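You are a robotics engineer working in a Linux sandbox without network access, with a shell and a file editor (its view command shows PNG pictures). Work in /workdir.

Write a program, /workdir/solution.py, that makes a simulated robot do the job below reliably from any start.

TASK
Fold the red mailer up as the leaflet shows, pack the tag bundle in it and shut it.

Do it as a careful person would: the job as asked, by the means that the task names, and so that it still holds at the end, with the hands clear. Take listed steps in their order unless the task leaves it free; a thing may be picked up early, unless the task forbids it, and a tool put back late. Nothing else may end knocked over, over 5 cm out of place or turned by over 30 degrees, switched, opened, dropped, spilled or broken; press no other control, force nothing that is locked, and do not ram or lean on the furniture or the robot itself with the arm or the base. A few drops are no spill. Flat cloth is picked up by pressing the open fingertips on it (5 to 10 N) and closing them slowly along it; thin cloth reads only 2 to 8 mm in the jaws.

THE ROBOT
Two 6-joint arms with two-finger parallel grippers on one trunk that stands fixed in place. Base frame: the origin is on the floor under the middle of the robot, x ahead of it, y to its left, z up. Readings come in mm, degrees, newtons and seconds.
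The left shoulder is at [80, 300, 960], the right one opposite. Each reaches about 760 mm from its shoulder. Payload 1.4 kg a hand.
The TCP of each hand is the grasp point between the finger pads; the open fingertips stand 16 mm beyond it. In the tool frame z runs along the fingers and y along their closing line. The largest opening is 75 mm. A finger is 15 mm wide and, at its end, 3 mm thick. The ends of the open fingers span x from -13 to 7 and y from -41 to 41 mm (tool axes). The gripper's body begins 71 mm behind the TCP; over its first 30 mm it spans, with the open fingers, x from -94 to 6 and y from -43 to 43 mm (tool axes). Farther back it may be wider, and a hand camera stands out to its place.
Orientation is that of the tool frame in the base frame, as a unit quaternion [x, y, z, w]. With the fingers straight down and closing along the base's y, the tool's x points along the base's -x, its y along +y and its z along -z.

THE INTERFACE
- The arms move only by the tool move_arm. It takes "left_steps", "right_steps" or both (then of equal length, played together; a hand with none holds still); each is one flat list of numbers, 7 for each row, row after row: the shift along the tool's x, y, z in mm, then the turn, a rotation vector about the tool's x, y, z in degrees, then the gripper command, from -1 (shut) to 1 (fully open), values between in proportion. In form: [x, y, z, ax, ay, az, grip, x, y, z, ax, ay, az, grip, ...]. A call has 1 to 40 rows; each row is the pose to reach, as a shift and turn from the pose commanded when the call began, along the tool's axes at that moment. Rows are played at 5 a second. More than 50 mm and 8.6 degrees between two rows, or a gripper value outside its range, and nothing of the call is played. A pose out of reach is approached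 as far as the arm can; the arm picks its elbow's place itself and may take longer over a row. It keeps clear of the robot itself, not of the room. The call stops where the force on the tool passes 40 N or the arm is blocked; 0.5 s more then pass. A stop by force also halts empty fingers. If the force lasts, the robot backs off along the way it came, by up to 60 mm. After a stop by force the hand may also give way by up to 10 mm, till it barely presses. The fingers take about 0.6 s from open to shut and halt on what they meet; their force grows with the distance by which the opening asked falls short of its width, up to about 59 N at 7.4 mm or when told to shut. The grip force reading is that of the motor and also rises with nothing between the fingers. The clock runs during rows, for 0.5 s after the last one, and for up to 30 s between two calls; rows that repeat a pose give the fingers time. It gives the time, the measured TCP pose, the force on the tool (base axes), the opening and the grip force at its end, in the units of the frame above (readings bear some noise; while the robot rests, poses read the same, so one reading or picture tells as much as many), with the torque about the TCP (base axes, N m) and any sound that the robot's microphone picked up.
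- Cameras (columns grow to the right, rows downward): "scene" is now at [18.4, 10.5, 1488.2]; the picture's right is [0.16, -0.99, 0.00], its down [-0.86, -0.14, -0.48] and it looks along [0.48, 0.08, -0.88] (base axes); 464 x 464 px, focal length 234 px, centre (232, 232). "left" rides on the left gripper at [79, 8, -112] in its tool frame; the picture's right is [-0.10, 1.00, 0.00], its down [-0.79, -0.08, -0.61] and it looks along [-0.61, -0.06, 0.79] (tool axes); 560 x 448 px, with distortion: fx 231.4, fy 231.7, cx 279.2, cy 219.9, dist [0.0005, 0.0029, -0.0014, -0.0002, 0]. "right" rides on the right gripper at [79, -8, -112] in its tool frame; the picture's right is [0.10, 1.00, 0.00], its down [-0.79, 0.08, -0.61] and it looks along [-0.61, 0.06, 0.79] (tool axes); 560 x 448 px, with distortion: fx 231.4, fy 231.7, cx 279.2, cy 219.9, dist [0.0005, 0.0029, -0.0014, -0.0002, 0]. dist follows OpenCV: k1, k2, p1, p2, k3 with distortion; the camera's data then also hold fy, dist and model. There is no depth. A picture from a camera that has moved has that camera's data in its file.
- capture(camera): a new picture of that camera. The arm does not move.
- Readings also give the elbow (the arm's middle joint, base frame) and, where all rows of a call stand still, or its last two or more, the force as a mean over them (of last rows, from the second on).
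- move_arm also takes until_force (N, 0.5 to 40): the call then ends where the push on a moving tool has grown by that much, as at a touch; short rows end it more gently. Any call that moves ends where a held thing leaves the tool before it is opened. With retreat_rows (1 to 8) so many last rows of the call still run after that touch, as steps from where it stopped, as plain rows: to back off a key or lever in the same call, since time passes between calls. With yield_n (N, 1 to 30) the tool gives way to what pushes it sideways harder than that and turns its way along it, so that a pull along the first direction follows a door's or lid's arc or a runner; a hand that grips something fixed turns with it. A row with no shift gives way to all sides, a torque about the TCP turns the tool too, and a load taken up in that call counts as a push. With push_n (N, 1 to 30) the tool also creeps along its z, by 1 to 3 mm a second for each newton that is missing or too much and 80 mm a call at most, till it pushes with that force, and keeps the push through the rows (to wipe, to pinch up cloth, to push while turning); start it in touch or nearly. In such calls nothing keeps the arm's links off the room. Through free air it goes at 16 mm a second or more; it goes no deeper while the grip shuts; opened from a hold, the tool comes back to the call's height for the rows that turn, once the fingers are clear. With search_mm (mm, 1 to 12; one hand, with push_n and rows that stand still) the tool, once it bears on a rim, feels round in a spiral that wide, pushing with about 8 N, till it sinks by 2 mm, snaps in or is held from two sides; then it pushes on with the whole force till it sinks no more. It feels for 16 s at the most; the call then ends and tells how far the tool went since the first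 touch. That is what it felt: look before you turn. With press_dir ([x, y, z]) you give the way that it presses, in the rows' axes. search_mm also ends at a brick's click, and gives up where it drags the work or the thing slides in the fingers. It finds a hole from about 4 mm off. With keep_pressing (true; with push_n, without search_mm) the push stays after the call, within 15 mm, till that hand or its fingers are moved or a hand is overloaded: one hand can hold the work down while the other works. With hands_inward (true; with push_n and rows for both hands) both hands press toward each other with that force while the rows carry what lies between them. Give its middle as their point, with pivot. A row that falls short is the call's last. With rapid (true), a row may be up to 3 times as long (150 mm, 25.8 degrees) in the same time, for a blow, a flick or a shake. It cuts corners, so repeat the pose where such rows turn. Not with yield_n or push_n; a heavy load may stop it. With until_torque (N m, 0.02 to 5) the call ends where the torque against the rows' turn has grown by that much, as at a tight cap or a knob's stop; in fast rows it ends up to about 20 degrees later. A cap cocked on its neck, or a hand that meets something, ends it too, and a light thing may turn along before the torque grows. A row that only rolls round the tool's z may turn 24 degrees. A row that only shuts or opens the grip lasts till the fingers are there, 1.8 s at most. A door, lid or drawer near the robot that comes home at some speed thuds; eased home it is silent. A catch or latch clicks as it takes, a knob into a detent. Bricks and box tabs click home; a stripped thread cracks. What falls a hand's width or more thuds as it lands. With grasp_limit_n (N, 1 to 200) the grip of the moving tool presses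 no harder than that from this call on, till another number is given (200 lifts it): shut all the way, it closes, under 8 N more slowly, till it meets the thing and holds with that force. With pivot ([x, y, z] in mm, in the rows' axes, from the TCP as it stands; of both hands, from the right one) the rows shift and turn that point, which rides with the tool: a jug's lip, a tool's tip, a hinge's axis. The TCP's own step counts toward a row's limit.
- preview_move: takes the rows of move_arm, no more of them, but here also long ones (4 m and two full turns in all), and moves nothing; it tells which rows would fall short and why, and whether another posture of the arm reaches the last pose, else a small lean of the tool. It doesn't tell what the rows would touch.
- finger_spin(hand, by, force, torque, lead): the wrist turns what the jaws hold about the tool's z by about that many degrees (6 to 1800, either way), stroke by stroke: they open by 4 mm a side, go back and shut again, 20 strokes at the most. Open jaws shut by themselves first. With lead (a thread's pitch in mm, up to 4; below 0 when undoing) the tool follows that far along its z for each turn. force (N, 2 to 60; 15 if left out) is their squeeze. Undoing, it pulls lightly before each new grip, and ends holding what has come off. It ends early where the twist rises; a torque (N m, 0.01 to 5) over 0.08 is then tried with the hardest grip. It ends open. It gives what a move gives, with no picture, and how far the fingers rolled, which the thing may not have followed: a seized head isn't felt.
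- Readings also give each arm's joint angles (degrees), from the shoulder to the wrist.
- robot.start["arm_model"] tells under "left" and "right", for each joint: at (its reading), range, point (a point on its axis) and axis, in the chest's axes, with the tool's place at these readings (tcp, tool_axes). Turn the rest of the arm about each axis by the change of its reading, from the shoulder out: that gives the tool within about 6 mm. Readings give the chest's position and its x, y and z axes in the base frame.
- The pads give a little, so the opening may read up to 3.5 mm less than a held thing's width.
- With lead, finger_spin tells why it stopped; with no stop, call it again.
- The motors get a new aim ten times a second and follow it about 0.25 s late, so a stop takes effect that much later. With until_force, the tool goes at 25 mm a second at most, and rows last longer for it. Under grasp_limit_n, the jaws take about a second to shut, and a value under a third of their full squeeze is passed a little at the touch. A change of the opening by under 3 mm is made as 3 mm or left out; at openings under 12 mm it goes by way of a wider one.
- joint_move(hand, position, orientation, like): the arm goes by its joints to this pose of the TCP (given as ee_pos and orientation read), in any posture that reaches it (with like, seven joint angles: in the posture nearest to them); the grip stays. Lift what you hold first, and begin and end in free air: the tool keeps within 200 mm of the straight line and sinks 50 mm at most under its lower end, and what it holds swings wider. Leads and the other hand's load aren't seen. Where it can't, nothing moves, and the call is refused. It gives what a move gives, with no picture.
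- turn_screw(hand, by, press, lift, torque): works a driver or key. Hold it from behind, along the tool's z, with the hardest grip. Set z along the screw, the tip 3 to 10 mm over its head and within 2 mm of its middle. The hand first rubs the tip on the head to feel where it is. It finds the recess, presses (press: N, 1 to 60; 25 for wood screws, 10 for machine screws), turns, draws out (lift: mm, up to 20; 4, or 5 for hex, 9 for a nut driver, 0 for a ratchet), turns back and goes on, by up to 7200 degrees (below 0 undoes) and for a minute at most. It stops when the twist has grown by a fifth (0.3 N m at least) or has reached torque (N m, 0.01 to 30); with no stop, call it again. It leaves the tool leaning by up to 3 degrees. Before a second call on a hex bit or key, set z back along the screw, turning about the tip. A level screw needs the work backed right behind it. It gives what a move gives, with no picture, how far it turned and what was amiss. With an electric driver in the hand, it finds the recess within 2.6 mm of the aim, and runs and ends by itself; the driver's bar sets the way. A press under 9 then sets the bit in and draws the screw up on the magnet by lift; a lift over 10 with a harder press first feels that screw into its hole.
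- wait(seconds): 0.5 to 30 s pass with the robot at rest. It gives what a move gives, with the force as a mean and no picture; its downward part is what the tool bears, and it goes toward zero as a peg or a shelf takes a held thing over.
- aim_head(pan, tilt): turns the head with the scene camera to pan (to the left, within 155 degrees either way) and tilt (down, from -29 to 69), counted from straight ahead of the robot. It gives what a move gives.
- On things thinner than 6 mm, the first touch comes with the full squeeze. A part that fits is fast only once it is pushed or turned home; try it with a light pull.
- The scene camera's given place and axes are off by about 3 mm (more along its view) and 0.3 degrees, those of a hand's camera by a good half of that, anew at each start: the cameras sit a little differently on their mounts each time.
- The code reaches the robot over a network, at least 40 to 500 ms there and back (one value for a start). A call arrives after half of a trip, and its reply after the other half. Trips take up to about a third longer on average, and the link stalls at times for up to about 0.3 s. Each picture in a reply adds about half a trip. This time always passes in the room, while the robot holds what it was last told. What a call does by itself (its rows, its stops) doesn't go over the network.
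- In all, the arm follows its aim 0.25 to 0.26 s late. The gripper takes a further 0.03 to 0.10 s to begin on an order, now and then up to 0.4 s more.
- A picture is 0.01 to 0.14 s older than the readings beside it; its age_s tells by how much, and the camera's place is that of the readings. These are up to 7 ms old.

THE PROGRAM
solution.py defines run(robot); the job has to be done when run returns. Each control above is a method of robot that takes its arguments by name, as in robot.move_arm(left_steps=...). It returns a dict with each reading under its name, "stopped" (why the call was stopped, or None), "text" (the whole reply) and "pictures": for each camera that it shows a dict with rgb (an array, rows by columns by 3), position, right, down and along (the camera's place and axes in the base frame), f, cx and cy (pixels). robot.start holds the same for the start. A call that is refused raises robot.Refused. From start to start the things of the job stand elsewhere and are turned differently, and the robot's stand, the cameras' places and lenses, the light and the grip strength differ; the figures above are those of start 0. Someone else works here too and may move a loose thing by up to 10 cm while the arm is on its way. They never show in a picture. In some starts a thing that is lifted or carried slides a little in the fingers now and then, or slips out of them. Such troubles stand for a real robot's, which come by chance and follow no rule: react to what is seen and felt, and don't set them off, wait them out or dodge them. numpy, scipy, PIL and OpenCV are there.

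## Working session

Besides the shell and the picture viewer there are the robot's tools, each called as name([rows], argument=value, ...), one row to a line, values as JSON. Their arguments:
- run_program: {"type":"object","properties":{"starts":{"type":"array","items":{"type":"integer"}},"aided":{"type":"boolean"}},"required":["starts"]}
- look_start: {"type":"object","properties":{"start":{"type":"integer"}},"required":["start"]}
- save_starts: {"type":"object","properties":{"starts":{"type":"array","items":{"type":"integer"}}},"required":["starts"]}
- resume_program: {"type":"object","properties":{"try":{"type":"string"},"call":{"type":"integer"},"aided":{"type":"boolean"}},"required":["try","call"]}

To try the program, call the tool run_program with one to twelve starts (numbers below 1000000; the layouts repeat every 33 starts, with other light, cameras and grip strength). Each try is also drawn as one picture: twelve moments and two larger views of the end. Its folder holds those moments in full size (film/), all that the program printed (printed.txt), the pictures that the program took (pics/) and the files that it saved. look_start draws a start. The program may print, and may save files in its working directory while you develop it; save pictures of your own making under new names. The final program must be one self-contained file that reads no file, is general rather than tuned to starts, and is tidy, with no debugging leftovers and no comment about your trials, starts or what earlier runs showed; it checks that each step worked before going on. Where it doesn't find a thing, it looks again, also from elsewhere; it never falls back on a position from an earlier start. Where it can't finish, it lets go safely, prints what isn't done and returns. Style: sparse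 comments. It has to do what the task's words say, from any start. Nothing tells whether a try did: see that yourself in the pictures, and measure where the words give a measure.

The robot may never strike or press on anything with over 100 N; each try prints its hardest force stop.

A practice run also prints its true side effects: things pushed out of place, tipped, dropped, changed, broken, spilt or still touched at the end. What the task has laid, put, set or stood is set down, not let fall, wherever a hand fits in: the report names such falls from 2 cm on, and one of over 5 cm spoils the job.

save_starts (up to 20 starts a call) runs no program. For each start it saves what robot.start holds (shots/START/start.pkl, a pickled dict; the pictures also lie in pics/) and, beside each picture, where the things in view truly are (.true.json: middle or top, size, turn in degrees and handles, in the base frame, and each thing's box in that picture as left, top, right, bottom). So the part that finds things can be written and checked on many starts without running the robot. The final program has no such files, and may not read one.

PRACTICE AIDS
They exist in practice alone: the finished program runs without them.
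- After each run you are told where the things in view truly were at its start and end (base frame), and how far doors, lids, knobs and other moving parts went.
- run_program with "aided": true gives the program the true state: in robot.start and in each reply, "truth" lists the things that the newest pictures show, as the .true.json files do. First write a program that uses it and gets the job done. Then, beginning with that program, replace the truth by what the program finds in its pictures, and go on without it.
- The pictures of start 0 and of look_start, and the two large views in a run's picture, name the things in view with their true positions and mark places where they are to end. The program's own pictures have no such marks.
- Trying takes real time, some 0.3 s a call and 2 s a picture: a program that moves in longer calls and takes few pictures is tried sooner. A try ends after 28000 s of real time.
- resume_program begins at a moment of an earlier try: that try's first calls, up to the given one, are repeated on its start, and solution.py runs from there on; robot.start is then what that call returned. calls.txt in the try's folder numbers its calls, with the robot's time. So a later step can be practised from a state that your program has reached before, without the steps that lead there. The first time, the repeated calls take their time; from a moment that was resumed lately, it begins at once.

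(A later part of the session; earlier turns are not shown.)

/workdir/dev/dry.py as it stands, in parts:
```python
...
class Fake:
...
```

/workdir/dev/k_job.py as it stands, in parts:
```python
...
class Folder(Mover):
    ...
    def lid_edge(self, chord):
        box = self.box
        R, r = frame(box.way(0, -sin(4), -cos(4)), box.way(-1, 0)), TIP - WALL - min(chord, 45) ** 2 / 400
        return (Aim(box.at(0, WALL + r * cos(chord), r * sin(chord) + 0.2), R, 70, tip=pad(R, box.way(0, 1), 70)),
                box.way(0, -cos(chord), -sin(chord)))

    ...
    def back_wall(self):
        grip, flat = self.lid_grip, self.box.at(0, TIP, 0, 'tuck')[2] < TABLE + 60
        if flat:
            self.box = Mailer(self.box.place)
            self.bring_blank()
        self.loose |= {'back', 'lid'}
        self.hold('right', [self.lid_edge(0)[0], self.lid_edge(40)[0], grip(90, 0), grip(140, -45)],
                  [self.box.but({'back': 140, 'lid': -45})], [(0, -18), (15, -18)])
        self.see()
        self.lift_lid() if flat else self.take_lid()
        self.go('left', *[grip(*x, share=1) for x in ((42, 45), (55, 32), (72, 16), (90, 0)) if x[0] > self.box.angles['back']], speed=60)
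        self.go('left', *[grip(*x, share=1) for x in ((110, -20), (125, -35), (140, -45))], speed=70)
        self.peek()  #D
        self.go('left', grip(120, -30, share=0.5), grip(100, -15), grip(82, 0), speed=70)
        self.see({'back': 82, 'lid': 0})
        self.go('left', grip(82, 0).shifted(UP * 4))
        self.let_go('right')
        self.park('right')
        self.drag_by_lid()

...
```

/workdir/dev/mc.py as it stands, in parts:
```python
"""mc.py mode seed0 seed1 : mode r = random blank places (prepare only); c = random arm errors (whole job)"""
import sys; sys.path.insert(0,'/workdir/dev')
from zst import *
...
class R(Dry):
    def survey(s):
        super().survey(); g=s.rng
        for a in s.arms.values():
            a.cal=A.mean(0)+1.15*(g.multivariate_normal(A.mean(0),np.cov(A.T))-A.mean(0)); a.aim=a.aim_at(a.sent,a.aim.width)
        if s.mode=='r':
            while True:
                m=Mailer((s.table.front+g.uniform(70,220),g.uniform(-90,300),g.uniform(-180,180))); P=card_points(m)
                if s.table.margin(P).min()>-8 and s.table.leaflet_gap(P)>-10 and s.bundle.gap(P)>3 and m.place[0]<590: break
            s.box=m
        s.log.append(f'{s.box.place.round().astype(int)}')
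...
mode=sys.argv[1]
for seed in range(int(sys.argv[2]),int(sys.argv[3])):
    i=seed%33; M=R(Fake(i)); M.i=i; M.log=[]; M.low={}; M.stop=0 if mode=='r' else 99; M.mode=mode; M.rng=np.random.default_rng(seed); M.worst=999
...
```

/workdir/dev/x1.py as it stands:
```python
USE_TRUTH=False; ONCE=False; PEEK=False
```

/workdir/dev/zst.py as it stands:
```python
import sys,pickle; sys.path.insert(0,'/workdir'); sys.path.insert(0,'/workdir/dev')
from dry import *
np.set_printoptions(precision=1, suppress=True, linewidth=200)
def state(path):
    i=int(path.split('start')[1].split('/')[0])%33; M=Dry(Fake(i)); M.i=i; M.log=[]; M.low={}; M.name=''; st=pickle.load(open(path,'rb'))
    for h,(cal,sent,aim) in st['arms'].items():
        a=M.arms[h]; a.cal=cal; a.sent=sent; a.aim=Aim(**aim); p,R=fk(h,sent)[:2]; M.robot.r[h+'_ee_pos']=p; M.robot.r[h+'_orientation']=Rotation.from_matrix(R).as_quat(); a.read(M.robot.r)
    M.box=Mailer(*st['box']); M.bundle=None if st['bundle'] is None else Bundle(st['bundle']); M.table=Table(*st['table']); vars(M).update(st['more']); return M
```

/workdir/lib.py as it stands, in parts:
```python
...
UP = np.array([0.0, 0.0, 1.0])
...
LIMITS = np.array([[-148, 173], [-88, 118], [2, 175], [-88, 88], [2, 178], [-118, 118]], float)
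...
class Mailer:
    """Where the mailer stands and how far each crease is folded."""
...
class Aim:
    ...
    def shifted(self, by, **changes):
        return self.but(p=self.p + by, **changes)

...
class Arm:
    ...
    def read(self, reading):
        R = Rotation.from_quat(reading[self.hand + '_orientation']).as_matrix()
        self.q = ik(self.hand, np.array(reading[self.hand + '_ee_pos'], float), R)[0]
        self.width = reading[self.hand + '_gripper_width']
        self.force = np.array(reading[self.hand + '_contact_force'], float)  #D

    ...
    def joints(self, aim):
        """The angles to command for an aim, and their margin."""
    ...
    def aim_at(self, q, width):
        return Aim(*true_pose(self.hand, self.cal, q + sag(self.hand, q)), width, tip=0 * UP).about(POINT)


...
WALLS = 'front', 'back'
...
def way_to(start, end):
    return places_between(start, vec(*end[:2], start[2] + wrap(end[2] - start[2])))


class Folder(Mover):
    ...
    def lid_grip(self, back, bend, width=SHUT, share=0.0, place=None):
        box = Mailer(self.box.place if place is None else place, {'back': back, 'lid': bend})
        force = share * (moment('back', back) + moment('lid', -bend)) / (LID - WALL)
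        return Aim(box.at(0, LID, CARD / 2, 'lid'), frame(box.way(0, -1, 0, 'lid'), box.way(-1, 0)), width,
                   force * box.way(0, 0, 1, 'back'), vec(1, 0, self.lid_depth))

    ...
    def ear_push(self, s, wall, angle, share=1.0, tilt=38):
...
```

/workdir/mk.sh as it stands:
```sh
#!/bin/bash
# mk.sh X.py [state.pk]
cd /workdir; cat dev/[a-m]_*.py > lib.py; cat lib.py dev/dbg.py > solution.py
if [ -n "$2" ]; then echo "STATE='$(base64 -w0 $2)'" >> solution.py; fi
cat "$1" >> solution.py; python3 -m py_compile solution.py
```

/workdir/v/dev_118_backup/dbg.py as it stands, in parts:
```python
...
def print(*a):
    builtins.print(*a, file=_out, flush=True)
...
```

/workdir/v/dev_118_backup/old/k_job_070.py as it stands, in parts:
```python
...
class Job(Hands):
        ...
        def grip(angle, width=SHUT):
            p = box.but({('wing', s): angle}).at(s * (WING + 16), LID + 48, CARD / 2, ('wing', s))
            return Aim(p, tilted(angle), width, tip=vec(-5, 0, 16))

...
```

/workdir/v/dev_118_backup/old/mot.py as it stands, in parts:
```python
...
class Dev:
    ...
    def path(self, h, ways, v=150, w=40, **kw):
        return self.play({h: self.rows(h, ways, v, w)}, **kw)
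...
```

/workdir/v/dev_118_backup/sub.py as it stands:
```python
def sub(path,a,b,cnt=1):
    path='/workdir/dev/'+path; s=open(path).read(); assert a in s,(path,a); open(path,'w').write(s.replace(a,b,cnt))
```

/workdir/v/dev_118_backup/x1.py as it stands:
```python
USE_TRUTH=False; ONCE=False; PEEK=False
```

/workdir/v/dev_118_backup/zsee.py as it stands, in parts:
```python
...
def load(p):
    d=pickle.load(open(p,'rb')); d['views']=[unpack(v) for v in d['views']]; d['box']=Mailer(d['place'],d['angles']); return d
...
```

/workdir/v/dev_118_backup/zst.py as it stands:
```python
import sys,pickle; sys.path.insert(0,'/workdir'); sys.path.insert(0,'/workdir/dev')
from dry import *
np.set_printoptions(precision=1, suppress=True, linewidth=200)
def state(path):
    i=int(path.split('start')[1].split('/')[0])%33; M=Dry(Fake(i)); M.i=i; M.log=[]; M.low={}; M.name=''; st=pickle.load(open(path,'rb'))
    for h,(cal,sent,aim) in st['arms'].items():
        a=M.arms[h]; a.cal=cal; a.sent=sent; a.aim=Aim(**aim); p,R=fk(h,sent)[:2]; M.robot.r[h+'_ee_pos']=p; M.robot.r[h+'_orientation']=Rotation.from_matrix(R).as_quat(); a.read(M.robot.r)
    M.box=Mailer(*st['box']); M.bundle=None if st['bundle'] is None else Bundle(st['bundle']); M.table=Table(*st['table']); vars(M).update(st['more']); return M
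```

```bash
cd /workdir && python3 - <<'E'
import sys; sys.path.insert(0,'/workdir/dev')
from sub import sub
sub('k_job.py',"""[self.lid_edge(0)[0], self.lid_edge(40)[0], grip(90, 0), grip(140, -45)],
                  [self.box""","""[self.lid_edge(0)[0], self.lid_edge(40)[0], *(grip(*x, share=1) for x in ((42, 45), (90, 0), (140, -45)))],
                  [self.box""")
E
sed -i 's/for seed in range(int(sys.argv\[2\]),int(sys.argv\[3\])):/for seed in (range(int(sys.argv[2]),int(sys.argv[3])) if len(sys.argv)==4 else map(int,sys.argv[2:])):/' dev/mc.py
./mk.sh dev/x1.py; export OMP_NUM_THREADS=1
(python3 dev/mc.py c 119 152 185 218 251 284 317 350 > v/m1.txt 2>&1 & python3 dev/mc.py c 129 162 195 228 261 294 327 360 > v/m2.txt 2>&1; wait); cat v/m1.txt v/m2.txt | cut -c1-250
```

```text
119 20 xe=417 w67 [564 176  66] c . . . R29@616 slant 28 21 slant 34 17 c OK 
      back wall pry l margin 4
      back wall drag_by_lid l margin 3
      right ear ears r margin 3
152 20 xe=417 w67 [564 176  66] c . . . R29@616 slant 28 26 slant 28 23 c OK 
      back wall pry l margin 3
      back wall drag_by_lid l margin 3
185 20 xe=417 w67 [564 176  66] c . . . R29@616 slant 28 21 slant 28 21 c OK 
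218 20 xe=417 w67 [564 176  66] c . . . R29@616 slant 28 18 slant 28 20 c OK 
251 20 xe=417 w67 [564 176  66] c . . . R29@616 slant 28 33 slant 28 27 c OK 
284 20 xe=417 w67 [564 176  66] z22 . . . R24@610 slant 28 41 slant 28 31 z19 c OK 
      right ear ears r margin 1
317 20 xe=417 w67 [564 176  66] c . . . R29@616 slant 28 36 slant 28 30 c OK 
350 20 xe=417 w67 [564 176  66] c . . . R29@616 slant 28 26 slant 28 20 c OK 
129 30 xe=419 w78 [498 155 -83] z19 . . . R40@612 Trouble: the right arm doesn't reach Error: Trouble("the right arm doesn't re FAIL right ears Trouble("the right arm doesn't reach") play<play<travel<ears<attempt<attempt[ -2.2 178.6  96.7 106.9 346.1
      right ear ears r margin -2
162 30 xe=419 w78 [498 155 -83] c . . . R28@618 slant 28 28 slant 28 28 c OK 
195 30 xe=419 w78 [498 155 -83] c . . . R28@618 slant 28 21 slant 28 25 c OK 
228 30 xe=419 w78 [498 155 -83] c . . . R28@618 slant 28 34 slant 28 25 c OK 
261 30 xe=419 w78 [498 155 -83] z19 . . . R40@612 Trouble: no room for the hands Error: Trouble('no room for the hands') FAIL back wall Trouble('no room for the hands') choose<upright<drag_by_lid<back_wall<attempt<attempt[ 55.5 508.9 253.3 452.3 195.
294 30 xe=419 w78 [498 155 -83] z19 . . . R40@612 slant 28 26 slant 28 23 z19 c OK 
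327 30 xe=419 w78 [498 155 -83] z19 . . . R40@612 slant 28 27 slant 28 25 z19 c OK 
360 30 xe=419 w78 [498 155 -83] z19 . . . R40@612 slant 31 16 slant 28 26 z19 c OK 
```

```bash
cd /workdir && cat > dev/zq.py <<'E'
import sys; sys.path.insert(0,'/workdir/dev')
src=open('/workdir/dev/mc.py').read().split("mode=sys.argv[1]")[0]; exec(src)
for seed in (129,261,284):
    i=seed%33; M=R(Fake(i)); M.i=i; M.log=[]; M.low={}; M.stop=99; M.mode='c'; M.rng=np.random.default_rng(seed); M.worst=999
    M.survey(); print=builtins.print
    print(seed,[a.cal.round(1) for a in M.arms.values()], LIMITS.T)
    for place in way_to(M.first_place,M.edge_place)[::4]+[M.edge_place]:
        print(place,[round(M.arms['left'].joints(M.lid_grip(b,0,place=place).shifted(UP*4))[1]) for b in range(74,134,4)])
    print(M.arms['left'].joints(M.lid_grip(118,0,place=M.edge_place).shifted(UP*4)))
    M.box=Mailer(M.bench_place,{'back':62,'front':72})
    for wall in WALLS:
        for a in (-25,0,30,60,110,160):
            x=M.ear_push(1,wall,a); print(wall,a,M.arms['right'].joints(x), M.arms['right'].joints(x.shifted(-40*x.R[:,2])))
E
python3 dev/zq.py 2>&1 | sed 's/np.float64//g; s/array//g' | cut -c1-200
```

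```text
129 [([ 0.4,  0.5,  0.1,  0.4,  0.3,  0.1,  1. , -6. , -1.5,  0.1, -1.2, -1.1,  0.4,  2.4, -0.1, -0. , -0. ]), ([  0.2,   0.4,  -0.1,  -6.4,   0.2,  -3.2, -24.6,  -1.3,   4.4,   0. ,  -0.8,   0. ,  -2
 [ 173.  118.  175.   88.  178.  118.]]
[471.4 110.    0. ] [25, 23, 21, 19, 16, 12, 8, 3, -5, -12, -14, -16, -19, -25, -30]
[475.6 108.  -18. ] [5, 7, 7, 8, 8, 8, 7, 6, 5, 2, -3, -9, -10, -12, -13]
[479.8 106.  -36. ] [-16, -11, -7, -6, -5, 3, 6, 8, 10, 12, 13, 14, 14, 14, 13]
[484. 104. -54.] [-33, -26, -19, -12, -6, 0, 7, 12, 18, 23, 28, 32, 36, 39, 42]
[488.2 102.  -72. ] [-45, -36, -27, -18, -9, -2, 9, 18, 26, 34, 43, 50, 57, 59, 55]
[492.4 100.  -90. ] [-52, -42, -31, -21, -10, 1, 12, 23, 34, 45, 55, 60, 60, 61, 59]
[492.4 100.  -90. ] [-52, -42, -31, -21, -10, 1, 12, 23, 34, 45, 55, 60, 60, 61, 59]
(([ 34.5,  32.3,  97.8,  25.6, 104.7, -58.1]), (59.92970860560858))
front -25 (([ 19.2,  47.3, 111.8,   6. ,  57. , 107.7]), (10.316792714555206)) (([ 15.9,  40.5, 114.7,  12. ,  55.9, 103.9]), (14.06374841791694))
front 0 (([ 18.1,  47.8, 109.2,   8.8,  56.6, 107.8]), (10.16102111282892)) (([ 14.8,  41.1, 112. ,  14.8,  55.6, 104.1]), (13.89620658441595))
front 30 (([ 17.3,  49.7, 102.9,  15.1,  55.2, 108.1]), (9.936308540457475)) (([ 14.1,  43.6, 105.1,  21.2,  54.2, 104.3]), (13.724896594761404))
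front 60 (([ 17.8,  51.7,  96.4,  21.3,  54. , 108. ]), (9.970565607407295)) (([ 14.7,  46.1,  98.2,  27.4,  53.2, 104.3]), (13.734964421696475))
front 110 (([ 20. ,  58.4,  80.7,  39.5,  51.3, 107.6]), (10.448744229372878)) (([ 16.9,  54.2,  80.6,  46.2,  51. , 103.7]), (14.297621519755793))
front 160 (([ 23. ,  72.6,  52.6,  71.8,  52.8, 107.2]), (10.80784294880722)) (([ 20.2,  72. ,  46.4,  80.7,  53.3, 103.8]), (7.334528949439672))
back -25 (([ 13.4,  92.9,  13.7,  76.9,  51.5, 108.5]), (-0.25301187649063195)) (([ 10.8,  89.4,  13.7,  82.5,  51.5, 105.1]), (-0.7844017768323965))
back 0 (([ 13.2,  80.4,  38.8,  64.5,  51.5, 108.5]), (6.13523327794303)) (([ 10.5,  77.5,  37.3,  70.9,  51.5, 105. ]), (5.441873840884227))
back 30 (([ 13.9,  71.7,  55.2,  54. ,  51.3, 108.3]), (9.731695627786053)) (([ 11.1,  68. ,  55. ,  60.1,  51.2, 104.8]), (13.236532540340832))
back 60 (([ 15.3,  66.6,  64.4,  46.1,  51.6, 108.2]), (9.83355590708426)) (([ 12.4,  62.3,  65.2,  51.8,  51.3, 104.7]), (13.340455433418697))
back 110 (([ 18.9,  60. ,  77.7,  26.7,  56.4, 108.2]), (9.773428389164295)) (([ 16.3,  54. ,  81.4,  30.8,  55.5, 105.3]), (12.742033866988606))
back 160 (([ 23.7,  56.8,  86.7,   8.1,  72. , 108.3]), (9.669021867249782)) (([ 22.1,  48.8,  94. ,   9.2,  71.1, 106.9]), (11.108447052930103))
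261 [([ -0.1,   0.5,   0.1,  -3.8,   0.6,   0.3, -10.5,   4.8,   0.8,   0. ,  -1.3,  -1.8,  -2. ,  -0.6,   0. ,  -0.1,   0.1]), ([-1. ,  0.9, -0.5, -1. , -3.7, -5.5, -5.8, -4.7,  1.4, -0. , -1. ,  1. 
 [ 173.  118.  175.   88.  178.  118.]]
[471.4 110.    0. ] [18, 17, 14, 11, 8, 4, -2, -13, -14, -16, -18, -21, -27, -32, -38]
[475.6 108.  -18. ] [-10, -6, -4, -3, -3, -4, -7, -10, -10, -11, -12, -13, -14, -15, -19]
[479.8 106.  -36. ] [-22, -18, -14, -10, -8, -8, -7, 0, 3, 5, 6, 7, 7, 7, 6]
[484. 104. -54.] [-39, -32, -26, -19, -13, -6, -5, 5, 11, 16, 20, 25, 28, 32, 34]
[488.2 102.  -72. ] [-52, -43, -34, -25, -16, -7, 2, 10, 19, 27, 35, 43, 50, 56, 55]
[492.4 100.  -90. ] [-59, -49, -38, -28, -17, -6, 5, 16, 27, 38, 49, 56, 60, 61, 61]
[492.4 100.  -90. ] [-59, -49, -38, -28, -17, -6, 5, 16, 27, 38, 49, 56, 60, 61, 61]
(([ 35.4,  35.9,  92.8,  31.5, 104.5, -58. ]), (56.478616576528196))
front -25 (([ 22. ,  44.4, 117.2,  -2.8,  61.3, 111.7]), (6.298914446441401)) (([ 18.6,  37.3, 120.2,   3.6,  60.1, 107.8]), (10.151335321277216))
front 0 (([ 20.8,  44.8, 114.8,  -0. ,  60.9, 111.8]), (6.227512178900355)) (([ 17.4,  37.9, 117.6,   6.3,  59.7, 107.9]), (10.073950941750311))
front 30 (([ 20. ,  46.5, 108.8,   6.1,  59.4, 111.9]), (6.071471776178143)) (([ 16.6,  40.1, 111. ,  12.6,  58.4, 108. ]), (9.981572749249025))
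front 60 (([ 20.4,  48.3, 102.6,  12.2,  58.1, 111.9]), (6.1278415230407575)) (([ 17.1,  42.5, 104.4,  18.7,  57.2, 108. ]), (10.014194708814983))
front 110 (([ 22.6,  54.4,  87.8,  29.9,  55.2, 111.4]), (6.5596397286840755)) (([ 19.4,  50. ,  87.9,  36.8,  54.9, 107.4]), (10.550805976917616))
front 160 (([ 25.6,  67. ,  63.2,  60.5,  56.3, 111. ]), (6.9685919059268)) (([ 22.7,  65.6,  58.4,  68.9,  56.8, 107.4]), (10.558044490906795))
back -25 (([ 15.6,  77.6,  44.4,  55.5,  55.4, 111.9]), (6.146665687372462)) (([ 12.9,  74.3,  43.5,  61.7,  55.3, 108.4]), (8.476072866521747))
back 0 (([ 15.4,  72.7,  53.8,  51.1,  55.4, 111.9]), (6.1319757785608715)) (([ 12.6,  69.4,  53. ,  57.5,  55.3, 108.3]), (9.683619370201725))
back 30 (([ 16.1,  66.1,  65.9,  42.8,  55.2, 111.7]), (6.262314762446081)) (([ 13.2,  62.3,  65.8,  49.1,  55. , 108.1]), (9.899129850161543))
back 60 (([ 17.5,  61.8,  73.5,  35.7,  55.6, 111.7]), (6.285889698043562)) (([ 14.6,  57.4,  74.2,  41.7,  55.2, 108.1]), (9.9163737250543))
back 110 (([ 21.4,  56. ,  85. ,  17.2,  60.6, 111.9]), (6.138390123777455)) (([ 18.7,  50. ,  88.5,  21.7,  59.6, 108.8]), (9.177492615923157))
back 160 (([ 26.3,  53.4,  92.8,  -0.5,  76.6, 111.9]), (6.099363434298283)) (([ 24.7,  45.4,  99.8,   1.1,  75.7, 110.5]), (7.5350637046879285))
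284 [([ 1. ,  0.5, -0.7,  1.9,  2.4, -1.4,  2. , -1.4, -0.2, -0.2, -0.4, -0.2, -0.4,  1.3, -0.2,  0.2,  0. ]), ([  0.3,   0.6,   0.1,  -2.9,   0.9,   1.1, -13.2,   1.1,   3. ,  -0.2,  -1.3,   2.9,  -0
 [ 173.  118.  175.   88.  178.  118.]]
[469.3 110.    0. ] [27, 25, 23, 21, 18, 15, 10, 5, -2, -11, -12, -14, -19, -25, -31]
[473.5 108.  -18. ] [7, 8, 9, 9, 9, 9, 8, 7, 5, 3, -2, -8, -9, -10, -12]
[477.7 106.  -36. ] [-15, -10, -6, -4, 1, 4, 6, 9, 11, 12, 13, 14, 14, 14, 13]
[481.9 104.  -54. ] [-32, -25, -18, -12, -5, 1, 7, 13, 18, 23, 28, 32, 36, 39, 41]
[486.1 102.  -72. ] [-44, -35, -26, -17, -9, 0, 9, 18, 26, 35, 43, 50, 57, 60, 56]
[490.3 100.  -90. ] [-52, -41, -31, -20, -9, 2, 13, 24, 35, 45, 56, 62, 62, 62, 59]
[490.3 100.  -90. ] [-52, -41, -31, -20, -9, 2, 13, 24, 35, 45, 56, 62, 62, 62, 59]
(([ 34.8,  32.1,  98.5,  24.1, 103.5, -56.1]), (61.90164293382347))
front -25 (([ 19.6,  45.5, 115.6,   0.1,  56.1, 103.9]), (14.124474003762785)) (([ 16.1,  38.5, 118.4,   6.5,  54.9,  99.9]), (18.05303578380891))
front 0 (([ 18.4,  45.9, 113.1,   2.9,  55.6, 104. ]), (14.026107312965465)) (([ 14.9,  39.1, 115.7,   9.3,  54.5, 100.1]), (17.94243672388434))
front 30 (([ 17.6,  47.6, 107. ,   9.1,  54.2, 104.1]), (13.854091129825832)) (([ 14.2,  41.4, 109.1,  15.6,  53.2, 100.2]), (17.822919066273855))
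front 60 (([ 18.1,  49.5, 100.7,  15.3,  53. , 104.1]), (13.897421697796673)) (([ 14.8,  43.8, 102.4,  21.8,  52.1, 100.2]), (17.835584023779674))
front 110 (([ 20.3,  55.7,  85.8,  33.1,  50.2, 103.6]), (14.375752404280789)) (([17.1, 51.4, 85.8, 40. , 49.9, 99.6]), (18.39618965680026))
front 160 (([ 23.4,  68.5,  60.7,  63.9,  51.5, 103.2]), (14.8134790306094)) (([20.5, 67.3, 55.6, 72.4, 52.1, 99.6]), (15.609067067763476))
back -25 (([ 13.5,  80.1,  39.7,  60. ,  50.5, 104.3]), (6.715309417881002)) (([ 10.8,  77.1,  38.5,  66.4,  50.4, 100.8]), (6.112391021517652))
back 0 (([ 13.3,  74.8,  50.1,  55. ,  50.4, 104.3]), (13.101137869790676)) (([ 10.5,  71.6,  49. ,  61.5,  50.4, 100.7]), (12.330052643480258))
back 30 (([ 13.9,  67.9,  62.9,  46.4,  50.3, 104.1]), (13.888191563771215)) (([ 11.1,  64.1,  62.7,  52.7,  50.1, 100.5]), (17.538407366118406))
back 60 (([ 15.4,  63.3,  71. ,  39. ,  50.6, 104.1]), (13.924415967746953)) (([ 12.5,  59. ,  71.6,  45.1,  50.2, 100.4]), (17.57925180506217))
back 110 (([ 19.1,  57.3,  83.1,  20.2,  55.4, 104.3]), (13.687137363469617)) (([ 16.4,  51.3,  86.4,  24.7,  54.5, 101.2]), (16.778814986300475))
back 160 (([ 24.1,  54.4,  91.3,   2. ,  71.2, 104.6]), (13.436070220753749)) (([ 22.4,  46.4,  98.3,   3.5,  70.3, 103.1]), (14.930054640312306))
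```

```bash
cd /workdir && python3 - <<'E'
import pickle
c=pickle.load(open('dev/cals.pk','rb')); print(len(c), list(c)[:50], [len(v) for v in c.values()][:5])
E
```

```text
34 [11, 0, 1, 12, 8, 2, 20, 13, 18, 22, 3, 5, 10, 14, 17, 4, 6, 7, 9, 15, 16, 19, 21, 23, 25, 26, 27, 29, 30, 24, 28, 31, 32, 951] [2, 2, 2, 2, 2]
```

```bash
cd /workdir && python3 - <<'E'
s=open('dev/mc.py').read()
s=s.replace("        if s.mode=='r':","        if s.mode=='k':\n            for a,c in zip(s.arms.values(),pickle.load(open('/workdir/dev/cals.pk','rb'))[s.i]): a.cal=np.array(c); a.aim=a.aim_at(a.sent,a.aim.width)\n        if s.mode=='r':")
open('dev/mc.py','w').write(s)
E
export OMP_NUM_THREADS=1
(python3 dev/mc.py k $(seq 0 2 32) > v/m1.txt 2>&1 & python3 dev/mc.py k $(seq 1 2 32) > v/m2.txt 2>&1; wait); cat v/m1.txt v/m2.txt | sed 's/\[[^]]*\]//; s/slant/s/g; s/  */ /g' | cut -c1-150
```

```text
0 0 xe=222 w149 c c . . . R0@281 s 28 28 s 28 25 c c OK 
 front wal front_wall l bodyH 1
 front wal front_wall l h1 1
 front wal front_wall r h2 1
2 2 xe=318 w127 z19 . R30@586 s 28 28 s 28 22 c OK 
4 4 xe=220 w146 c . . . R36@528 s 28 19 s 28 18 c OK 
 front wal front_wall l bodyH 2
 front wal front_wall l h1 1
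 front wal front_wall r h2 1
6 6 xe=270 w112 c . . . R16@532 s 28 15 s 28 24 c OK 
8 8 xe=319 w105 . . . R15@542 s 28 24 s 28 24 c OK 
10 10 xe=318 w96 c . . . R49@522 s 28 23 s 28 23 c OK 
12 12 xe=270 w118 c . . . R29@540 s 28 24 s 28 16 c OK 
14 14 xe=319 w95 c . . . R27@539 s 28 20 s 28 14 c OK 
16 16 xe=269 w214 c . R16@531 s 28 15 s 28 23 c OK 
18 18 xe=369 w78 . . . R37@621 s 28 24 s 28 12 z19 c OK 
20 20 xe=417 w67 c . . . R29@616 s 28 34 s 28 29 c OK 
22 22 xe=372 w88 z19 . . . R11@590 s 28 35 s 28 30 z19 c OK 
24 24 xe=221 w148 c . . R27@501 s 28 14 s 28 25 c OK 
 front wal hold r bodyH 3
 front wal front_wall l bodyH 2
 front wal front_wall r bodyH 3
26 26 xe=322 w102 . . R32@570 s 34 17 s 28 21 c OK 
28 28 xe=320 w119 . . . R59@597 s 28 26 s 28 20 z19 c OK 
30 30 xe=419 w78 c . . . R28@618 s 28 32 s 28 30 c OK 
32 32 xe=269 w179 c . R28@539 s 28 31 s 28 24 c OK 
1 1 xe=371 w100 c . . . R30@580 s 28 18 s 28 25 c OK 
 front wal front_wall l h2 -1
 front wal front_wall l h1 -3
3 3 xe=269 w105 c . . . R27@539 s 28 27 s 28 28 c OK 
5 5 xe=370 w76 z22 . z2 . . R14@589 s 28 23 s 28 26 z19 c c OK 
7 7 xe=317 w127 . . . R76@557 s 31 15 s 37 15 c OK 
9 9 xe=268 w123 c . . . R35@527 s 28 18 s 28 21 c OK 
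11 11 xe=271 w99 c . . . R37@530 s 28 27 s 28 18 c OK 
13 13 xe=320 w108 c . . . R28@563 s 28 29 s 28 22 c OK 
15 15 xe=319 w148 c . R27@539 s 28 19 s 28 15 c OK 
17 17 xe=319 w129 . . . . R10@568 s 28 26 s 28 16 z19 c OK 
19 19 xe=320 w101 z19 c . . . R29@598 s 28 26 s 28 25 c OK 
21 21 xe=319 w82 . . . . R25@578 s 28 16 s 28 25 z19 c c OK 
23 23 xe=370 w88 z19 . . . . R16@578 s 28 30 s 28 20 z19 c OK 
25 25 xe=267 w115 . . . R32@613 s 28 20 s 28 16 c OK 
27 27 xe=219 w170 c . . R28@539 s 31 17 s 28 18 c OK 
 front wal front_wall l bodyH 1
29 29 xe=272 w98 c . . . . . R16@533 s 28 28 s 28 19 c OK 
31 31 xe=269 w101 c . . . R39@578 s 28 34 s 28 25 c OK 
```

```bash
cd /workdir && ./mk.sh dev/x1.py && cat dev/x1.py && cat o l | head -30
```

```text
USE_TRUTH=False; ONCE=False; PEEK=False
#!/bin/bash
cd /workdir; d=$(ls -dt runs/* | head -1); echo $d; cat $d/out.txt
#!/bin/bash
# l RUN N : tail of each start's log
for d in runs/$1_*; do echo "#### $d"; grep -v '^   *\[\|^[0-9]*    \|sights' $d/out.txt | tail -${2:-8} | cut -c1-${3:-175}; done
```

run_program(starts=[951,28,23,30,7,26], aided=true)

```text
start 951: the program ran to its end; ended at 759 s after 379 calls; force stops 0; side effects: none; picture: runs/122_start951/film.png
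truly, at the start (base frame, mm): red mailer middle [359.0, 238.0, 741.0], turned -46.0 degrees; tag bundle middle [430.0, -114.0, 751.0], turned 21.0 degrees; red mailer inside top [362.0, 241.0, 742.0], turned -46.0 degrees; red mailer left lid wing middle [398.0, 399.0, 741.0], turned to 0.0 degrees (shut 90.0, open 0.0); red mailer left back ear middle [341.0, 356.0, 741.0], turned to 0.0 degrees (shut 90.0, open 0.0); red mailer left outer wall middle [287.0, 314.0, 741.0], turned to -0.0 degrees (shut 90.0, open 0.0); red mailer lid middle [459.0, 333.0, 741.0], turned to -0.0 degrees (shut 90.0, open 0.0); red mailer back wall middle [409.0, 286.0, 741.0], turned to -0.0 degrees (shut 90.0, open 0.0); red mailer left wall top middle [269.0, 332.0, 741.0], turned to -0.0 degrees (shut 90.0, open 0.0); red mailer left inner wall middle [252.0, 351.0, 741.0], turned to -0.0 degrees (shut 90.0, open 0.0); red mailer tuck flap middle [506.0, 378.0, 741.0], turned to -0.0 degrees (shut 90.0, open 0.0); red mailer right front ear middle [378.0, 121.0, 741.0], turned to -0.0 degrees (shut 90.0, open 0.0); red mailer left front ear middle [243.0, 262.0, 741.0], turned to -0.0 degrees (shut 90.0, open 0.0); red mailer front wall middle [309.0, 190.0, 741.0], turned to 0.0 degrees (shut 90.0, open 0.0); red mailer right lid wing middle [522.0, 270.0, 741.0], turned to 0.0 degrees (shut 90.0, open 0.0); red mailer right back ear middle [476.0, 214.0, 741.0], turned to 0.0 degrees (shut 90.0, open 0.0)
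truly, at the end (base frame, mm): red mailer inside top [405.0, 76.0, 742.0], turned -87.0 degrees; red mailer left wall top middle [398.0, 155.0, 788.0], turned to 92.6 degrees (shut 90.0, open 0.0); red mailer left outer wall middle [398.0, 157.0, 765.0], turned to 89.4 degrees (shut 90.0, open 0.0); red mailer left inner wall middle [398.0, 152.0, 765.0], turned to 86.5 degrees (shut 90.0, open 0.0); red mailer left lid wing middle [398.0, 149.0, 769.0], turned to 88.9 degrees (shut 90.0, open 0.0)
truly, parts that move: red mailer left lid wing turns from 90 (shut) to 0 (open) degrees: 0 at the start, 0 to 168.3 on the way, 88.9 at the end; red mailer left back ear turns from 90 (shut) to 0 (open) degrees: 0 at the start, -3.2 to 91 on the way, 89.4 at the end; red mailer left outer wall turns from 90 (shut) to 0 (open) degrees: -0 at the start, -0.1 to 90.6 on the way, 89.4 at the end; red mailer lid turns from 90 (shut) to 0 (open) degrees: -0 at the start, -43.8 to 91.5 on the way, 91.5 at the end; red mailer back wall turns from 90 (shut) to 0 (open) degrees: -0 at the start, -0 to 139.8 on the way, 91.1 at the end; red mailer left wall top turns from 90 (shut) to 0 (open) degrees: -0 at the start, -0 to 103 on the way, 92.6 at the end; red mailer left inner wall turns from 90 (shut) to 0 (open) degrees: -0 at the start, -0 to 110.8 on the way, 86.5 at the end; red mailer tuck flap turns from 90 (shut) to 0 (open) degrees: -0 at the start, -0 to 126.1 on the way, 88 at the end

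start 28: the program ran to its end; ended at 805 s after 401 calls; force stops 0; side effects: none; picture: runs/122_start28/film.png
truly, at the start (base frame, mm): red mailer middle [471.0, 118.0, 741.0], turned -132.0 degrees; tag bundle middle [630.0, -123.0, 751.0], turned -115.0 degrees; red mailer inside top [474.0, 116.0, 742.0], turned -132.0 degrees; red mailer front wall middle [419.0, 165.0, 741.0], turned to 0.0 degrees (shut 90.0, open 0.0); red mailer right front ear middle [355.0, 91.0, 741.0], turned to -0.0 degrees (shut 90.0, open 0.0); red mailer left front ear middle [486.0, 237.0, 741.0], turned to -0.0 degrees (shut 90.0, open 0.0); red mailer right inner wall middle [367.0, 3.0, 741.0], turned to 0.0 degrees (shut 90.0, open 0.0); red mailer right outer wall middle [401.0, 41.0, 741.0], turned to -0.0 degrees (shut 90.0, open 0.0); red mailer right wall top middle [383.0, 22.0, 741.0], turned to -0.0 degrees (shut 90.0, open 0.0); red mailer left outer wall middle [540.0, 196.0, 741.0], turned to -0.0 degrees (shut 90.0, open 0.0); red mailer right back ear middle [456.0, 0.0, 741.0], turned to 0.0 degrees (shut 90.0, open 0.0); red mailer left wall top middle [558.0, 215.0, 741.0], turned to -0.0 degrees (shut 90.0, open 0.0); red mailer back wall middle [522.0, 72.0, 741.0], turned to -0.0 degrees (shut 90.0, open 0.0); red mailer left inner wall middle [575.0, 234.0, 741.0], turned to 0.0 degrees (shut 90.0, open 0.0); red mailer right lid wing middle [514.0, -41.0, 741.0], turned to 0.0 degrees (shut 90.0, open 0.0); red mailer left back ear middle [586.0, 146.0, 741.0], turned to 0.0 degrees (shut 90.0, open 0.0)
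truly, at the end (base frame, mm): red mailer inside top [398.0, 78.0, 742.0], turned -88.0 degrees; red mailer left wall top middle [391.0, 157.0, 788.0], turned to 93.4 degrees (shut 90.0, open 0.0); red mailer left outer wall middle [391.0, 159.0, 765.0], turned to 89.4 degrees (shut 90.0, open 0.0); red mailer left inner wall middle [391.0, 154.0, 765.0], turned to 85.8 degrees (shut 90.0, open 0.0); red mailer left lid wing middle [390.0, 150.0, 769.0], turned to 90.2 degrees (shut 90.0, open 0.0)
truly, parts that move: red mailer front wall turns from 90 (shut) to 0 (open) degrees: 0 at the start, 0 to 89.7 on the way, 89 at the end; red mailer right front ear turns from 90 (shut) to 0 (open) degrees: -0 at the start, -1.1 to 90.2 on the way, 89.7 at the end; red mailer left front ear turns from 90 (shut) to 0 (open) degrees: -0 at the start, -1.1 to 99.5 on the way, 89.4 at the end; red mailer right inner wall turns from 90 (shut) to 0 (open) degrees: 0 at the start, 0 to 106.4 on the way, 85 at the end; red mailer right outer wall turns from 90 (shut) to 0 (open) degrees: -0 at the start, -4.7 to 90.6 on the way, 89.4 at the end; red mailer right wall top turns from 90 (shut) to 0 (open) degrees: -0 at the start, -0 to 102.9 on the way, 94.1 at the end; red mailer left outer wall turns from 90 (shut) to 0 (open) degrees: -0 at the start, -0.1 to 90.6 on the way, 89.4 at the end; red mailer right back ear turns from 90 (shut) to 0 (open) degrees: 0 at the start, -4.2 to 90.4 on the way, 90.2 at the end

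start 23: the program ran to its end; ended at 785 s after 435 calls; force stops 0; side effects: none; picture: runs/122_start23/film.png
truly, at the start (base frame, mm): red mailer middle [500.0, 230.0, 741.0], turned -139.0 degrees; tag bundle middle [678.0, -84.0, 751.0], turned 133.0 degrees; red mailer inside top [502.0, 227.0, 742.0], turned -139.0 degrees; red mailer right front ear middle [381.0, 217.0, 741.0], turned to -0.0 degrees (shut 90.0, open 0.0); red mailer right wall top middle [401.0, 144.0, 741.0], turned to -0.0 degrees (shut 90.0, open 0.0); red mailer right inner wall middle [382.0, 128.0, 741.0], turned to -0.0 degrees (shut 90.0, open 0.0); red mailer right outer wall middle [421.0, 161.0, 741.0], turned to -0.0 degrees (shut 90.0, open 0.0); red mailer front wall middle [454.0, 282.0, 741.0], turned to 0.0 degrees (shut 90.0, open 0.0); red mailer right back ear middle [470.0, 114.0, 741.0], turned to 0.0 degrees (shut 90.0, open 0.0); red mailer back wall middle [545.0, 177.0, 741.0], turned to -0.0 degrees (shut 90.0, open 0.0); red mailer left outer wall middle [579.0, 298.0, 741.0], turned to -0.0 degrees (shut 90.0, open 0.0); red mailer right lid wing middle [523.0, 66.0, 741.0], turned to 0.0 degrees (shut 90.0, open 0.0); red mailer left wall top middle [598.0, 315.0, 741.0], turned to -0.0 degrees (shut 90.0, open 0.0); red mailer lid middle [590.0, 125.0, 741.0], turned to -0.0 degrees (shut 90.0, open 0.0); red mailer left back ear middle [618.0, 243.0, 741.0], turned to 0.0 degrees (shut 90.0, open 0.0); red mailer left inner wall middle [617.0, 331.0, 741.0], turned to 0.0 degrees (shut 90.0, open 0.0)
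truly, at the end (base frame, mm): red mailer inside top [417.0, 81.0, 742.0], turned -87.0 degrees; red mailer left wall top middle [409.0, 159.0, 788.0], turned to 94.0 degrees (shut 90.0, open 0.0); red mailer left outer wall middle [409.0, 161.0, 765.0], turned to 89.4 degrees (shut 90.0, open 0.0); red mailer left inner wall middle [410.0, 156.0, 765.0], turned to 85.1 degrees (shut 90.0, open 0.0); red mailer left lid wing middle [409.0, 153.0, 769.0], turned to 90.7 degrees (shut 90.0, open 0.0)
truly, parts that move: red mailer right front ear turns from 90 (shut) to 0 (open) degrees: -0 at the start, -1.1 to 92.8 on the way, 90 at the end; red mailer right wall top turns from 90 (shut) to 0 (open) degrees: -0 at the start, -0.2 to 102.5 on the way, 93.9 at the end; red mailer right inner wall turns from 90 (shut) to 0 (open) degrees: -0 at the start, -0 to 110.4 on the way, 85.3 at the end; red mailer right outer wall turns from 90 (shut) to 0 (open) degrees: -0 at the start, -2.3 to 90.6 on the way, 89.4 at the end; red mailer front wall turns from 90 (shut) to 0 (open) degrees: 0 at the start, 0 to 89.5 on the way, 89.3 at the end; red mailer right back ear turns from 90 (shut) to 0 (open) degrees: 0 at the start, -3.3 to 90.2 on the way, 90.2 at the end; red mailer back wall turns from 90 (shut) to 0 (open) degrees: -0 at the start, -0.2 to 139.8 on the way, 91.2 at the end; red mailer left outer wall turns from 90 (shut) to 0 (open) degrees: -0 at the start, -0 to 90.5 on the way, 89.4 at the end

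start 30: the program ran to its end; ended at 840 s after 457 calls; force stops 0; side effects: none; picture: runs/122_start30/film.png
truly, at the start (base frame, mm): red mailer middle [498.0, 155.0, 741.0], turned -83.0 degrees; tag bundle middle [572.0, -93.0, 751.0], turned 93.0 degrees; red mailer inside top [502.0, 155.0, 742.0], turned -83.0 degrees; red mailer left front ear middle [420.0, 244.0, 741.0], turned to -0.0 degrees (shut 90.0, open 0.0); red mailer front wall middle [430.0, 147.0, 741.0], turned to -0.0 degrees (shut 90.0, open 0.0); red mailer left outer wall middle [487.0, 259.0, 741.0], turned to -0.0 degrees (shut 90.0, open 0.0); red mailer left wall top middle [484.0, 284.0, 741.0], turned to 0.0 degrees (shut 90.0, open 0.0); red mailer left inner wall middle [481.0, 309.0, 741.0], turned to 0.0 degrees (shut 90.0, open 0.0); red mailer left back ear middle [555.0, 260.0, 741.0], turned to 0.0 degrees (shut 90.0, open 0.0); red mailer right front ear middle [442.0, 50.0, 741.0], turned to -0.0 degrees (shut 90.0, open 0.0); red mailer back wall middle [568.0, 163.0, 741.0], turned to -0.0 degrees (shut 90.0, open 0.0); red mailer right outer wall middle [510.0, 51.0, 741.0], turned to -0.0 degrees (shut 90.0, open 0.0); red mailer left lid wing middle [627.0, 259.0, 741.0], turned to 0.0 degrees (shut 90.0, open 0.0); red mailer right wall top middle [513.0, 25.0, 741.0], turned to -0.0 degrees (shut 90.0, open 0.0); red mailer right back ear middle [577.0, 65.0, 741.0], turned to 0.0 degrees (shut 90.0, open 0.0); red mailer lid middle [635.0, 171.0, 741.0], turned to -0.0 degrees (shut 90.0, open 0.0)
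truly, at the end (base frame, mm): red mailer left wall top middle [448.0, 158.0, 788.0], turned to 92.3 degrees (shut 90.0, open 0.0); red mailer left outer wall middle [448.0, 160.0, 765.0], turned to 89.4 degrees (shut 90.0, open 0.0); red mailer left inner wall middle [449.0, 155.0, 765.0], turned to 86.8 degrees (shut 90.0, open 0.0); red mailer left lid wing middle [448.0, 151.0, 769.0], turned to 91.8 degrees (shut 90.0, open 0.0)
truly, parts that move: red mailer left front ear turns from 90 (shut) to 0 (open) degrees: -0 at the start, -1.1 to 99.6 on the way, 89.4 at the end; red mailer front wall turns from 90 (shut) to 0 (open) degrees: -0 at the start, -0 to 92.5 on the way, 89.2 at the end; red mailer left outer wall turns from 90 (shut) to 0 (open) degrees: -0 at the start, -0.1 to 90.6 on the way, 89.4 at the end; red mailer left wall top turns from 90 (shut) to 0 (open) degrees: 0 at the start, 0 to 103.2 on the way, 92.3 at the end; red mailer left inner wall turns from 90 (shut) to 0 (open) degrees: 0 at the start, 0 to 110.4 on the way, 86.8 at the end; red mailer left back ear turns from 90 (shut) to 0 (open) degrees: 0 at the start, -3.7 to 94.8 on the way, 89.4 at the end; red mailer right front ear turns from 90 (shut) to 0 (open) degrees: -0 at the start, -1.1 to 90.5 on the way, 90.1 at the end; red mailer back wall turns from 90 (shut) to 0 (open) degrees: -0 at the start, -0.1 to 140.2 on the way, 91.3 at the end

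start 7: the program ran to its end; ended at 874 s after 400 calls; force stops 0; side effects: none; picture: runs/122_start7/film.png
truly, at the start (base frame, mm): red mailer middle [412.0, -82.0, 741.0], turned -98.0 degrees; tag bundle middle [615.0, -256.0, 751.0], turned 4.0 degrees; red mailer inside top [416.0, -83.0, 742.0], turned -98.0 degrees; red mailer right inner wall middle [391.0, -236.0, 741.0], turned to 0.0 degrees (shut 90.0, open 0.0); red mailer left front ear middle [359.0, 24.0, 741.0], turned to -0.0 degrees (shut 90.0, open 0.0); red mailer right wall top middle [394.0, -211.0, 741.0], turned to -0.0 degrees (shut 90.0, open 0.0); red mailer right outer wall middle [398.0, -186.0, 741.0], turned to -0.0 degrees (shut 90.0, open 0.0); red mailer right front ear middle [332.0, -169.0, 741.0], turned to -0.0 degrees (shut 90.0, open 0.0); red mailer front wall middle [344.0, -72.0, 741.0], turned to 0.0 degrees (shut 90.0, open 0.0); red mailer right back ear middle [466.0, -188.0, 741.0], turned to 0.0 degrees (shut 90.0, open 0.0); red mailer left outer wall middle [427.0, 21.0, 741.0], turned to -0.0 degrees (shut 90.0, open 0.0); red mailer left wall top middle [431.0, 47.0, 741.0], turned to -0.0 degrees (shut 90.0, open 0.0); red mailer left inner wall middle [434.0, 72.0, 741.0], turned to 0.0 degrees (shut 90.0, open 0.0); red mailer right lid wing middle [538.0, -190.0, 741.0], turned to 0.0 degrees (shut 90.0, open 0.0); red mailer left back ear middle [493.0, 5.0, 741.0], turned to 0.0 degrees (shut 90.0, open 0.0); red mailer back wall middle [481.0, -92.0, 741.0], turned to -0.0 degrees (shut 90.0, open 0.0)
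truly, at the end (base frame, mm): red mailer inside top [405.0, 78.0, 742.0], turned -84.0 degrees; red mailer left wall top middle [393.0, 156.0, 788.0], turned to 92.2 degrees (shut 90.0, open 0.0); red mailer left outer wall middle [393.0, 158.0, 765.0], turned to 89.4 degrees (shut 90.0, open 0.0); red mailer left lid wing middle [393.0, 149.0, 769.0], turned to 90.8 degrees (shut 90.0, open 0.0)
truly, parts that move: red mailer right inner wall turns from 90 (shut) to 0 (open) degrees: 0 at the start, 0 to 111.4 on the way, 86.3 at the end; red mailer left front ear turns from 90 (shut) to 0 (open) degrees: -0 at the start, -1.4 to 99.7 on the way, 89.4 at the end; red mailer right wall top turns from 90 (shut) to 0 (open) degrees: -0 at the start, -0 to 101.2 on the way, 92.8 at the end; red mailer right outer wall turns from 90 (shut) to 0 (open) degrees: -0 at the start, -1.6 to 90.6 on the way, 89.4 at the end; red mailer right front ear turns from 90 (shut) to 0 (open) degrees: -0 at the start, -1.4 to 90.3 on the way, 89.8 at the end; red mailer front wall turns from 90 (shut) to 0 (open) degrees: 0 at the start, 0 to 91.7 on the way, 89.2 at the end; red mailer right back ear turns from 90 (shut) to 0 (open) degrees: 0 at the start, -3.5 to 90.3 on the way, 90.3 at the end; red mailer left outer wall turns from 90 (shut) to 0 (open) degrees: -0 at the start, -0.1 to 90.6 on the way, 89.4 at the end

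start 26: the program ran to its end; ended at 971 s after 499 calls; force stops 0; side effects: none; picture: runs/122_start26/film.png
truly, at the start (base frame, mm): red mailer middle [477.0, 16.0, 741.0], turned 71.0 degrees; tag bundle middle [614.0, -168.0, 751.0], turned -17.0 degrees; red mailer inside top [473.0, 17.0, 742.0], turned 71.0 degrees; red mailer left lid wing middle [317.0, -24.0, 741.0], turned to 0.0 degrees (shut 90.0, open 0.0); red mailer left back ear middle [382.0, -55.0, 741.0], turned to 0.0 degrees (shut 90.0, open 0.0); red mailer left inner wall middle [427.0, -132.0, 741.0], turned to 0.0 degrees (shut 90.0, open 0.0); red mailer tuck flap middle [285.0, 81.0, 741.0], turned to -0.0 degrees (shut 90.0, open 0.0); red mailer left wall top middle [435.0, -108.0, 741.0], turned to 0.0 degrees (shut 90.0, open 0.0); red mailer right lid wing middle [374.0, 145.0, 741.0], turned to 0.0 degrees (shut 90.0, open 0.0); red mailer left outer wall middle [444.0, -83.0, 741.0], turned to -0.0 degrees (shut 90.0, open 0.0); red mailer lid middle [347.0, 60.0, 741.0], turned to -0.0 degrees (shut 90.0, open 0.0); red mailer right back ear middle [444.0, 130.0, 741.0], turned to 0.0 degrees (shut 90.0, open 0.0); red mailer back wall middle [411.0, 38.0, 741.0], turned to -0.0 degrees (shut 90.0, open 0.0); red mailer left front ear middle [510.0, -99.0, 741.0], turned to -0.0 degrees (shut 90.0, open 0.0); red mailer right outer wall middle [511.0, 115.0, 741.0], turned to -0.0 degrees (shut 90.0, open 0.0); red mailer right wall top middle [519.0, 139.0, 741.0], turned to -0.0 degrees (shut 90.0, open 0.0)
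truly, at the end (base frame, mm): red mailer inside top [412.0, 83.0, 742.0], turned -86.0 degrees; red mailer left wall top middle [402.0, 161.0, 788.0], turned to 92.1 degrees (shut 90.0, open 0.0); red mailer left outer wall middle [402.0, 164.0, 765.0], turned to 89.4 degrees (shut 90.0, open 0.0); red mailer left inner wall middle [403.0, 158.0, 765.0], turned to 87.0 degrees (shut 90.0, open 0.0); red mailer left lid wing middle [402.0, 155.0, 769.0], turned to 88.7 degrees (shut 90.0, open 0.0)
truly, parts that move: red mailer left lid wing turns from 90 (shut) to 0 (open) degrees: 0 at the start, -0.2 to 158.2 on the way, 88.7 at the end; red mailer left back ear turns from 90 (shut) to 0 (open) degrees: 0 at the start, -3.8 to 99.1 on the way, 89.4 at the end; red mailer left inner wall turns from 90 (shut) to 0 (open) degrees: 0 at the start, 0 to 112.8 on the way, 87 at the end; red mailer tuck flap turns from 90 (shut) to 0 (open) degrees: -0 at the start, -0 to 128.4 on the way, 87.9 at the end; red mailer left wall top turns from 90 (shut) to 0 (open) degrees: 0 at the start, -0.1 to 102.8 on the way, 92.1 at the end; red mailer right lid wing turns from 90 (shut) to 0 (open) degrees: 0 at the start, 0 to 156.3 on the way, 90.5 at the end; red mailer left outer wall turns from 90 (shut) to 0 (open) degrees: -0 at the start, -0.1 to 90.6 on the way, 89.4 at the end; red mailer lid turns from 90 (shut) to 0 (open) degrees: -0 at the start, -44.9 to 91.5 on the way, 91.5 at the end
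```

```bash
cd /workdir; python3 ends.py 122; grep -H 'Trouble\|Error\|Not done\|packed and\|slant' runs/122_*/out.txt runs/122_*/printed.txt | cut -c1-140; python3 packed.py 122; cat ends.py packed.py
```

```text
runs/122_start23/out.txt:    slant 28 26
runs/122_start23/out.txt:    slant 28 20
runs/122_start26/out.txt:    slant 37 13
runs/122_start26/out.txt:    slant 28 22
runs/122_start26/out.txt:Trouble: the mailer doesn't show as expected
runs/122_start28/out.txt:    slant 28 20
runs/122_start28/out.txt:    slant 28 21
runs/122_start30/out.txt:    slant 28 33
runs/122_start30/out.txt:    slant 28 30
runs/122_start7/out.txt:    slant 34 15
runs/122_start7/out.txt:    slant 28 25
runs/122_start951/out.txt:    slant 37 18
runs/122_start951/out.txt:    slant 28 18
import sys,glob,cv2,numpy as np
ims=[]
for d in sorted(glob.glob(f'runs/{sys.argv[1]}_*'),key=lambda d:int(d.split('start')[1])):
    im=cv2.imread(sorted(glob.glob(d+'/pics/*_right.png'))[-1]); im=cv2.resize(im,(392,314),interpolation=cv2.INTER_AREA)
    cv2.putText(im,d.split('start')[1],(5,22),0,0.7,(0,255,255),2); ims.append(im)
while len(ims)%4: ims.append(np.zeros_like(ims[0]))
cv2.imwrite('v/a.png',np.vstack([np.hstack(ims[i:i+4]) for i in range(0,len(ims),4)]))
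import sys,glob,cv2,json,numpy as np
ims=[]
for d in sorted(glob.glob(f'runs/{sys.argv[1]}_*'),key=lambda d:int(d.split('start')[1])):
    sc=sorted(glob.glob(d+'/pics/*_scene.png'),key=lambda f:int(f.split('/')[-1].split('_')[0]))
    col=[]
    for f in (sc[-8],sc[-1]):
        im=cv2.imread(f); last=cv2.imread(sc[-1]).astype(int); m=(last[...,2]>1.9*last[...,1]+10); m[:185]=0
        n,lab,st,c=cv2.connectedComponentsWithStats(m.astype(np.uint8)); x,y=c[1+st[1:,4].argmax()].astype(int)
        col.append(cv2.resize(im[y-48:y+32,x-40:x+40],(200,200),interpolation=cv2.INTER_CUBIC))
    im=np.vstack(col); cv2.putText(im,d.split('start')[1],(5,22),0,0.7,(0,255,255),2); ims.append(im)
while len(ims)%6: ims.append(np.zeros_like(ims[0]))
cv2.imwrite('v/a.png',np.vstack([np.hstack(ims[i:i+6]) for i in range(0,len(ims),6)]))
```

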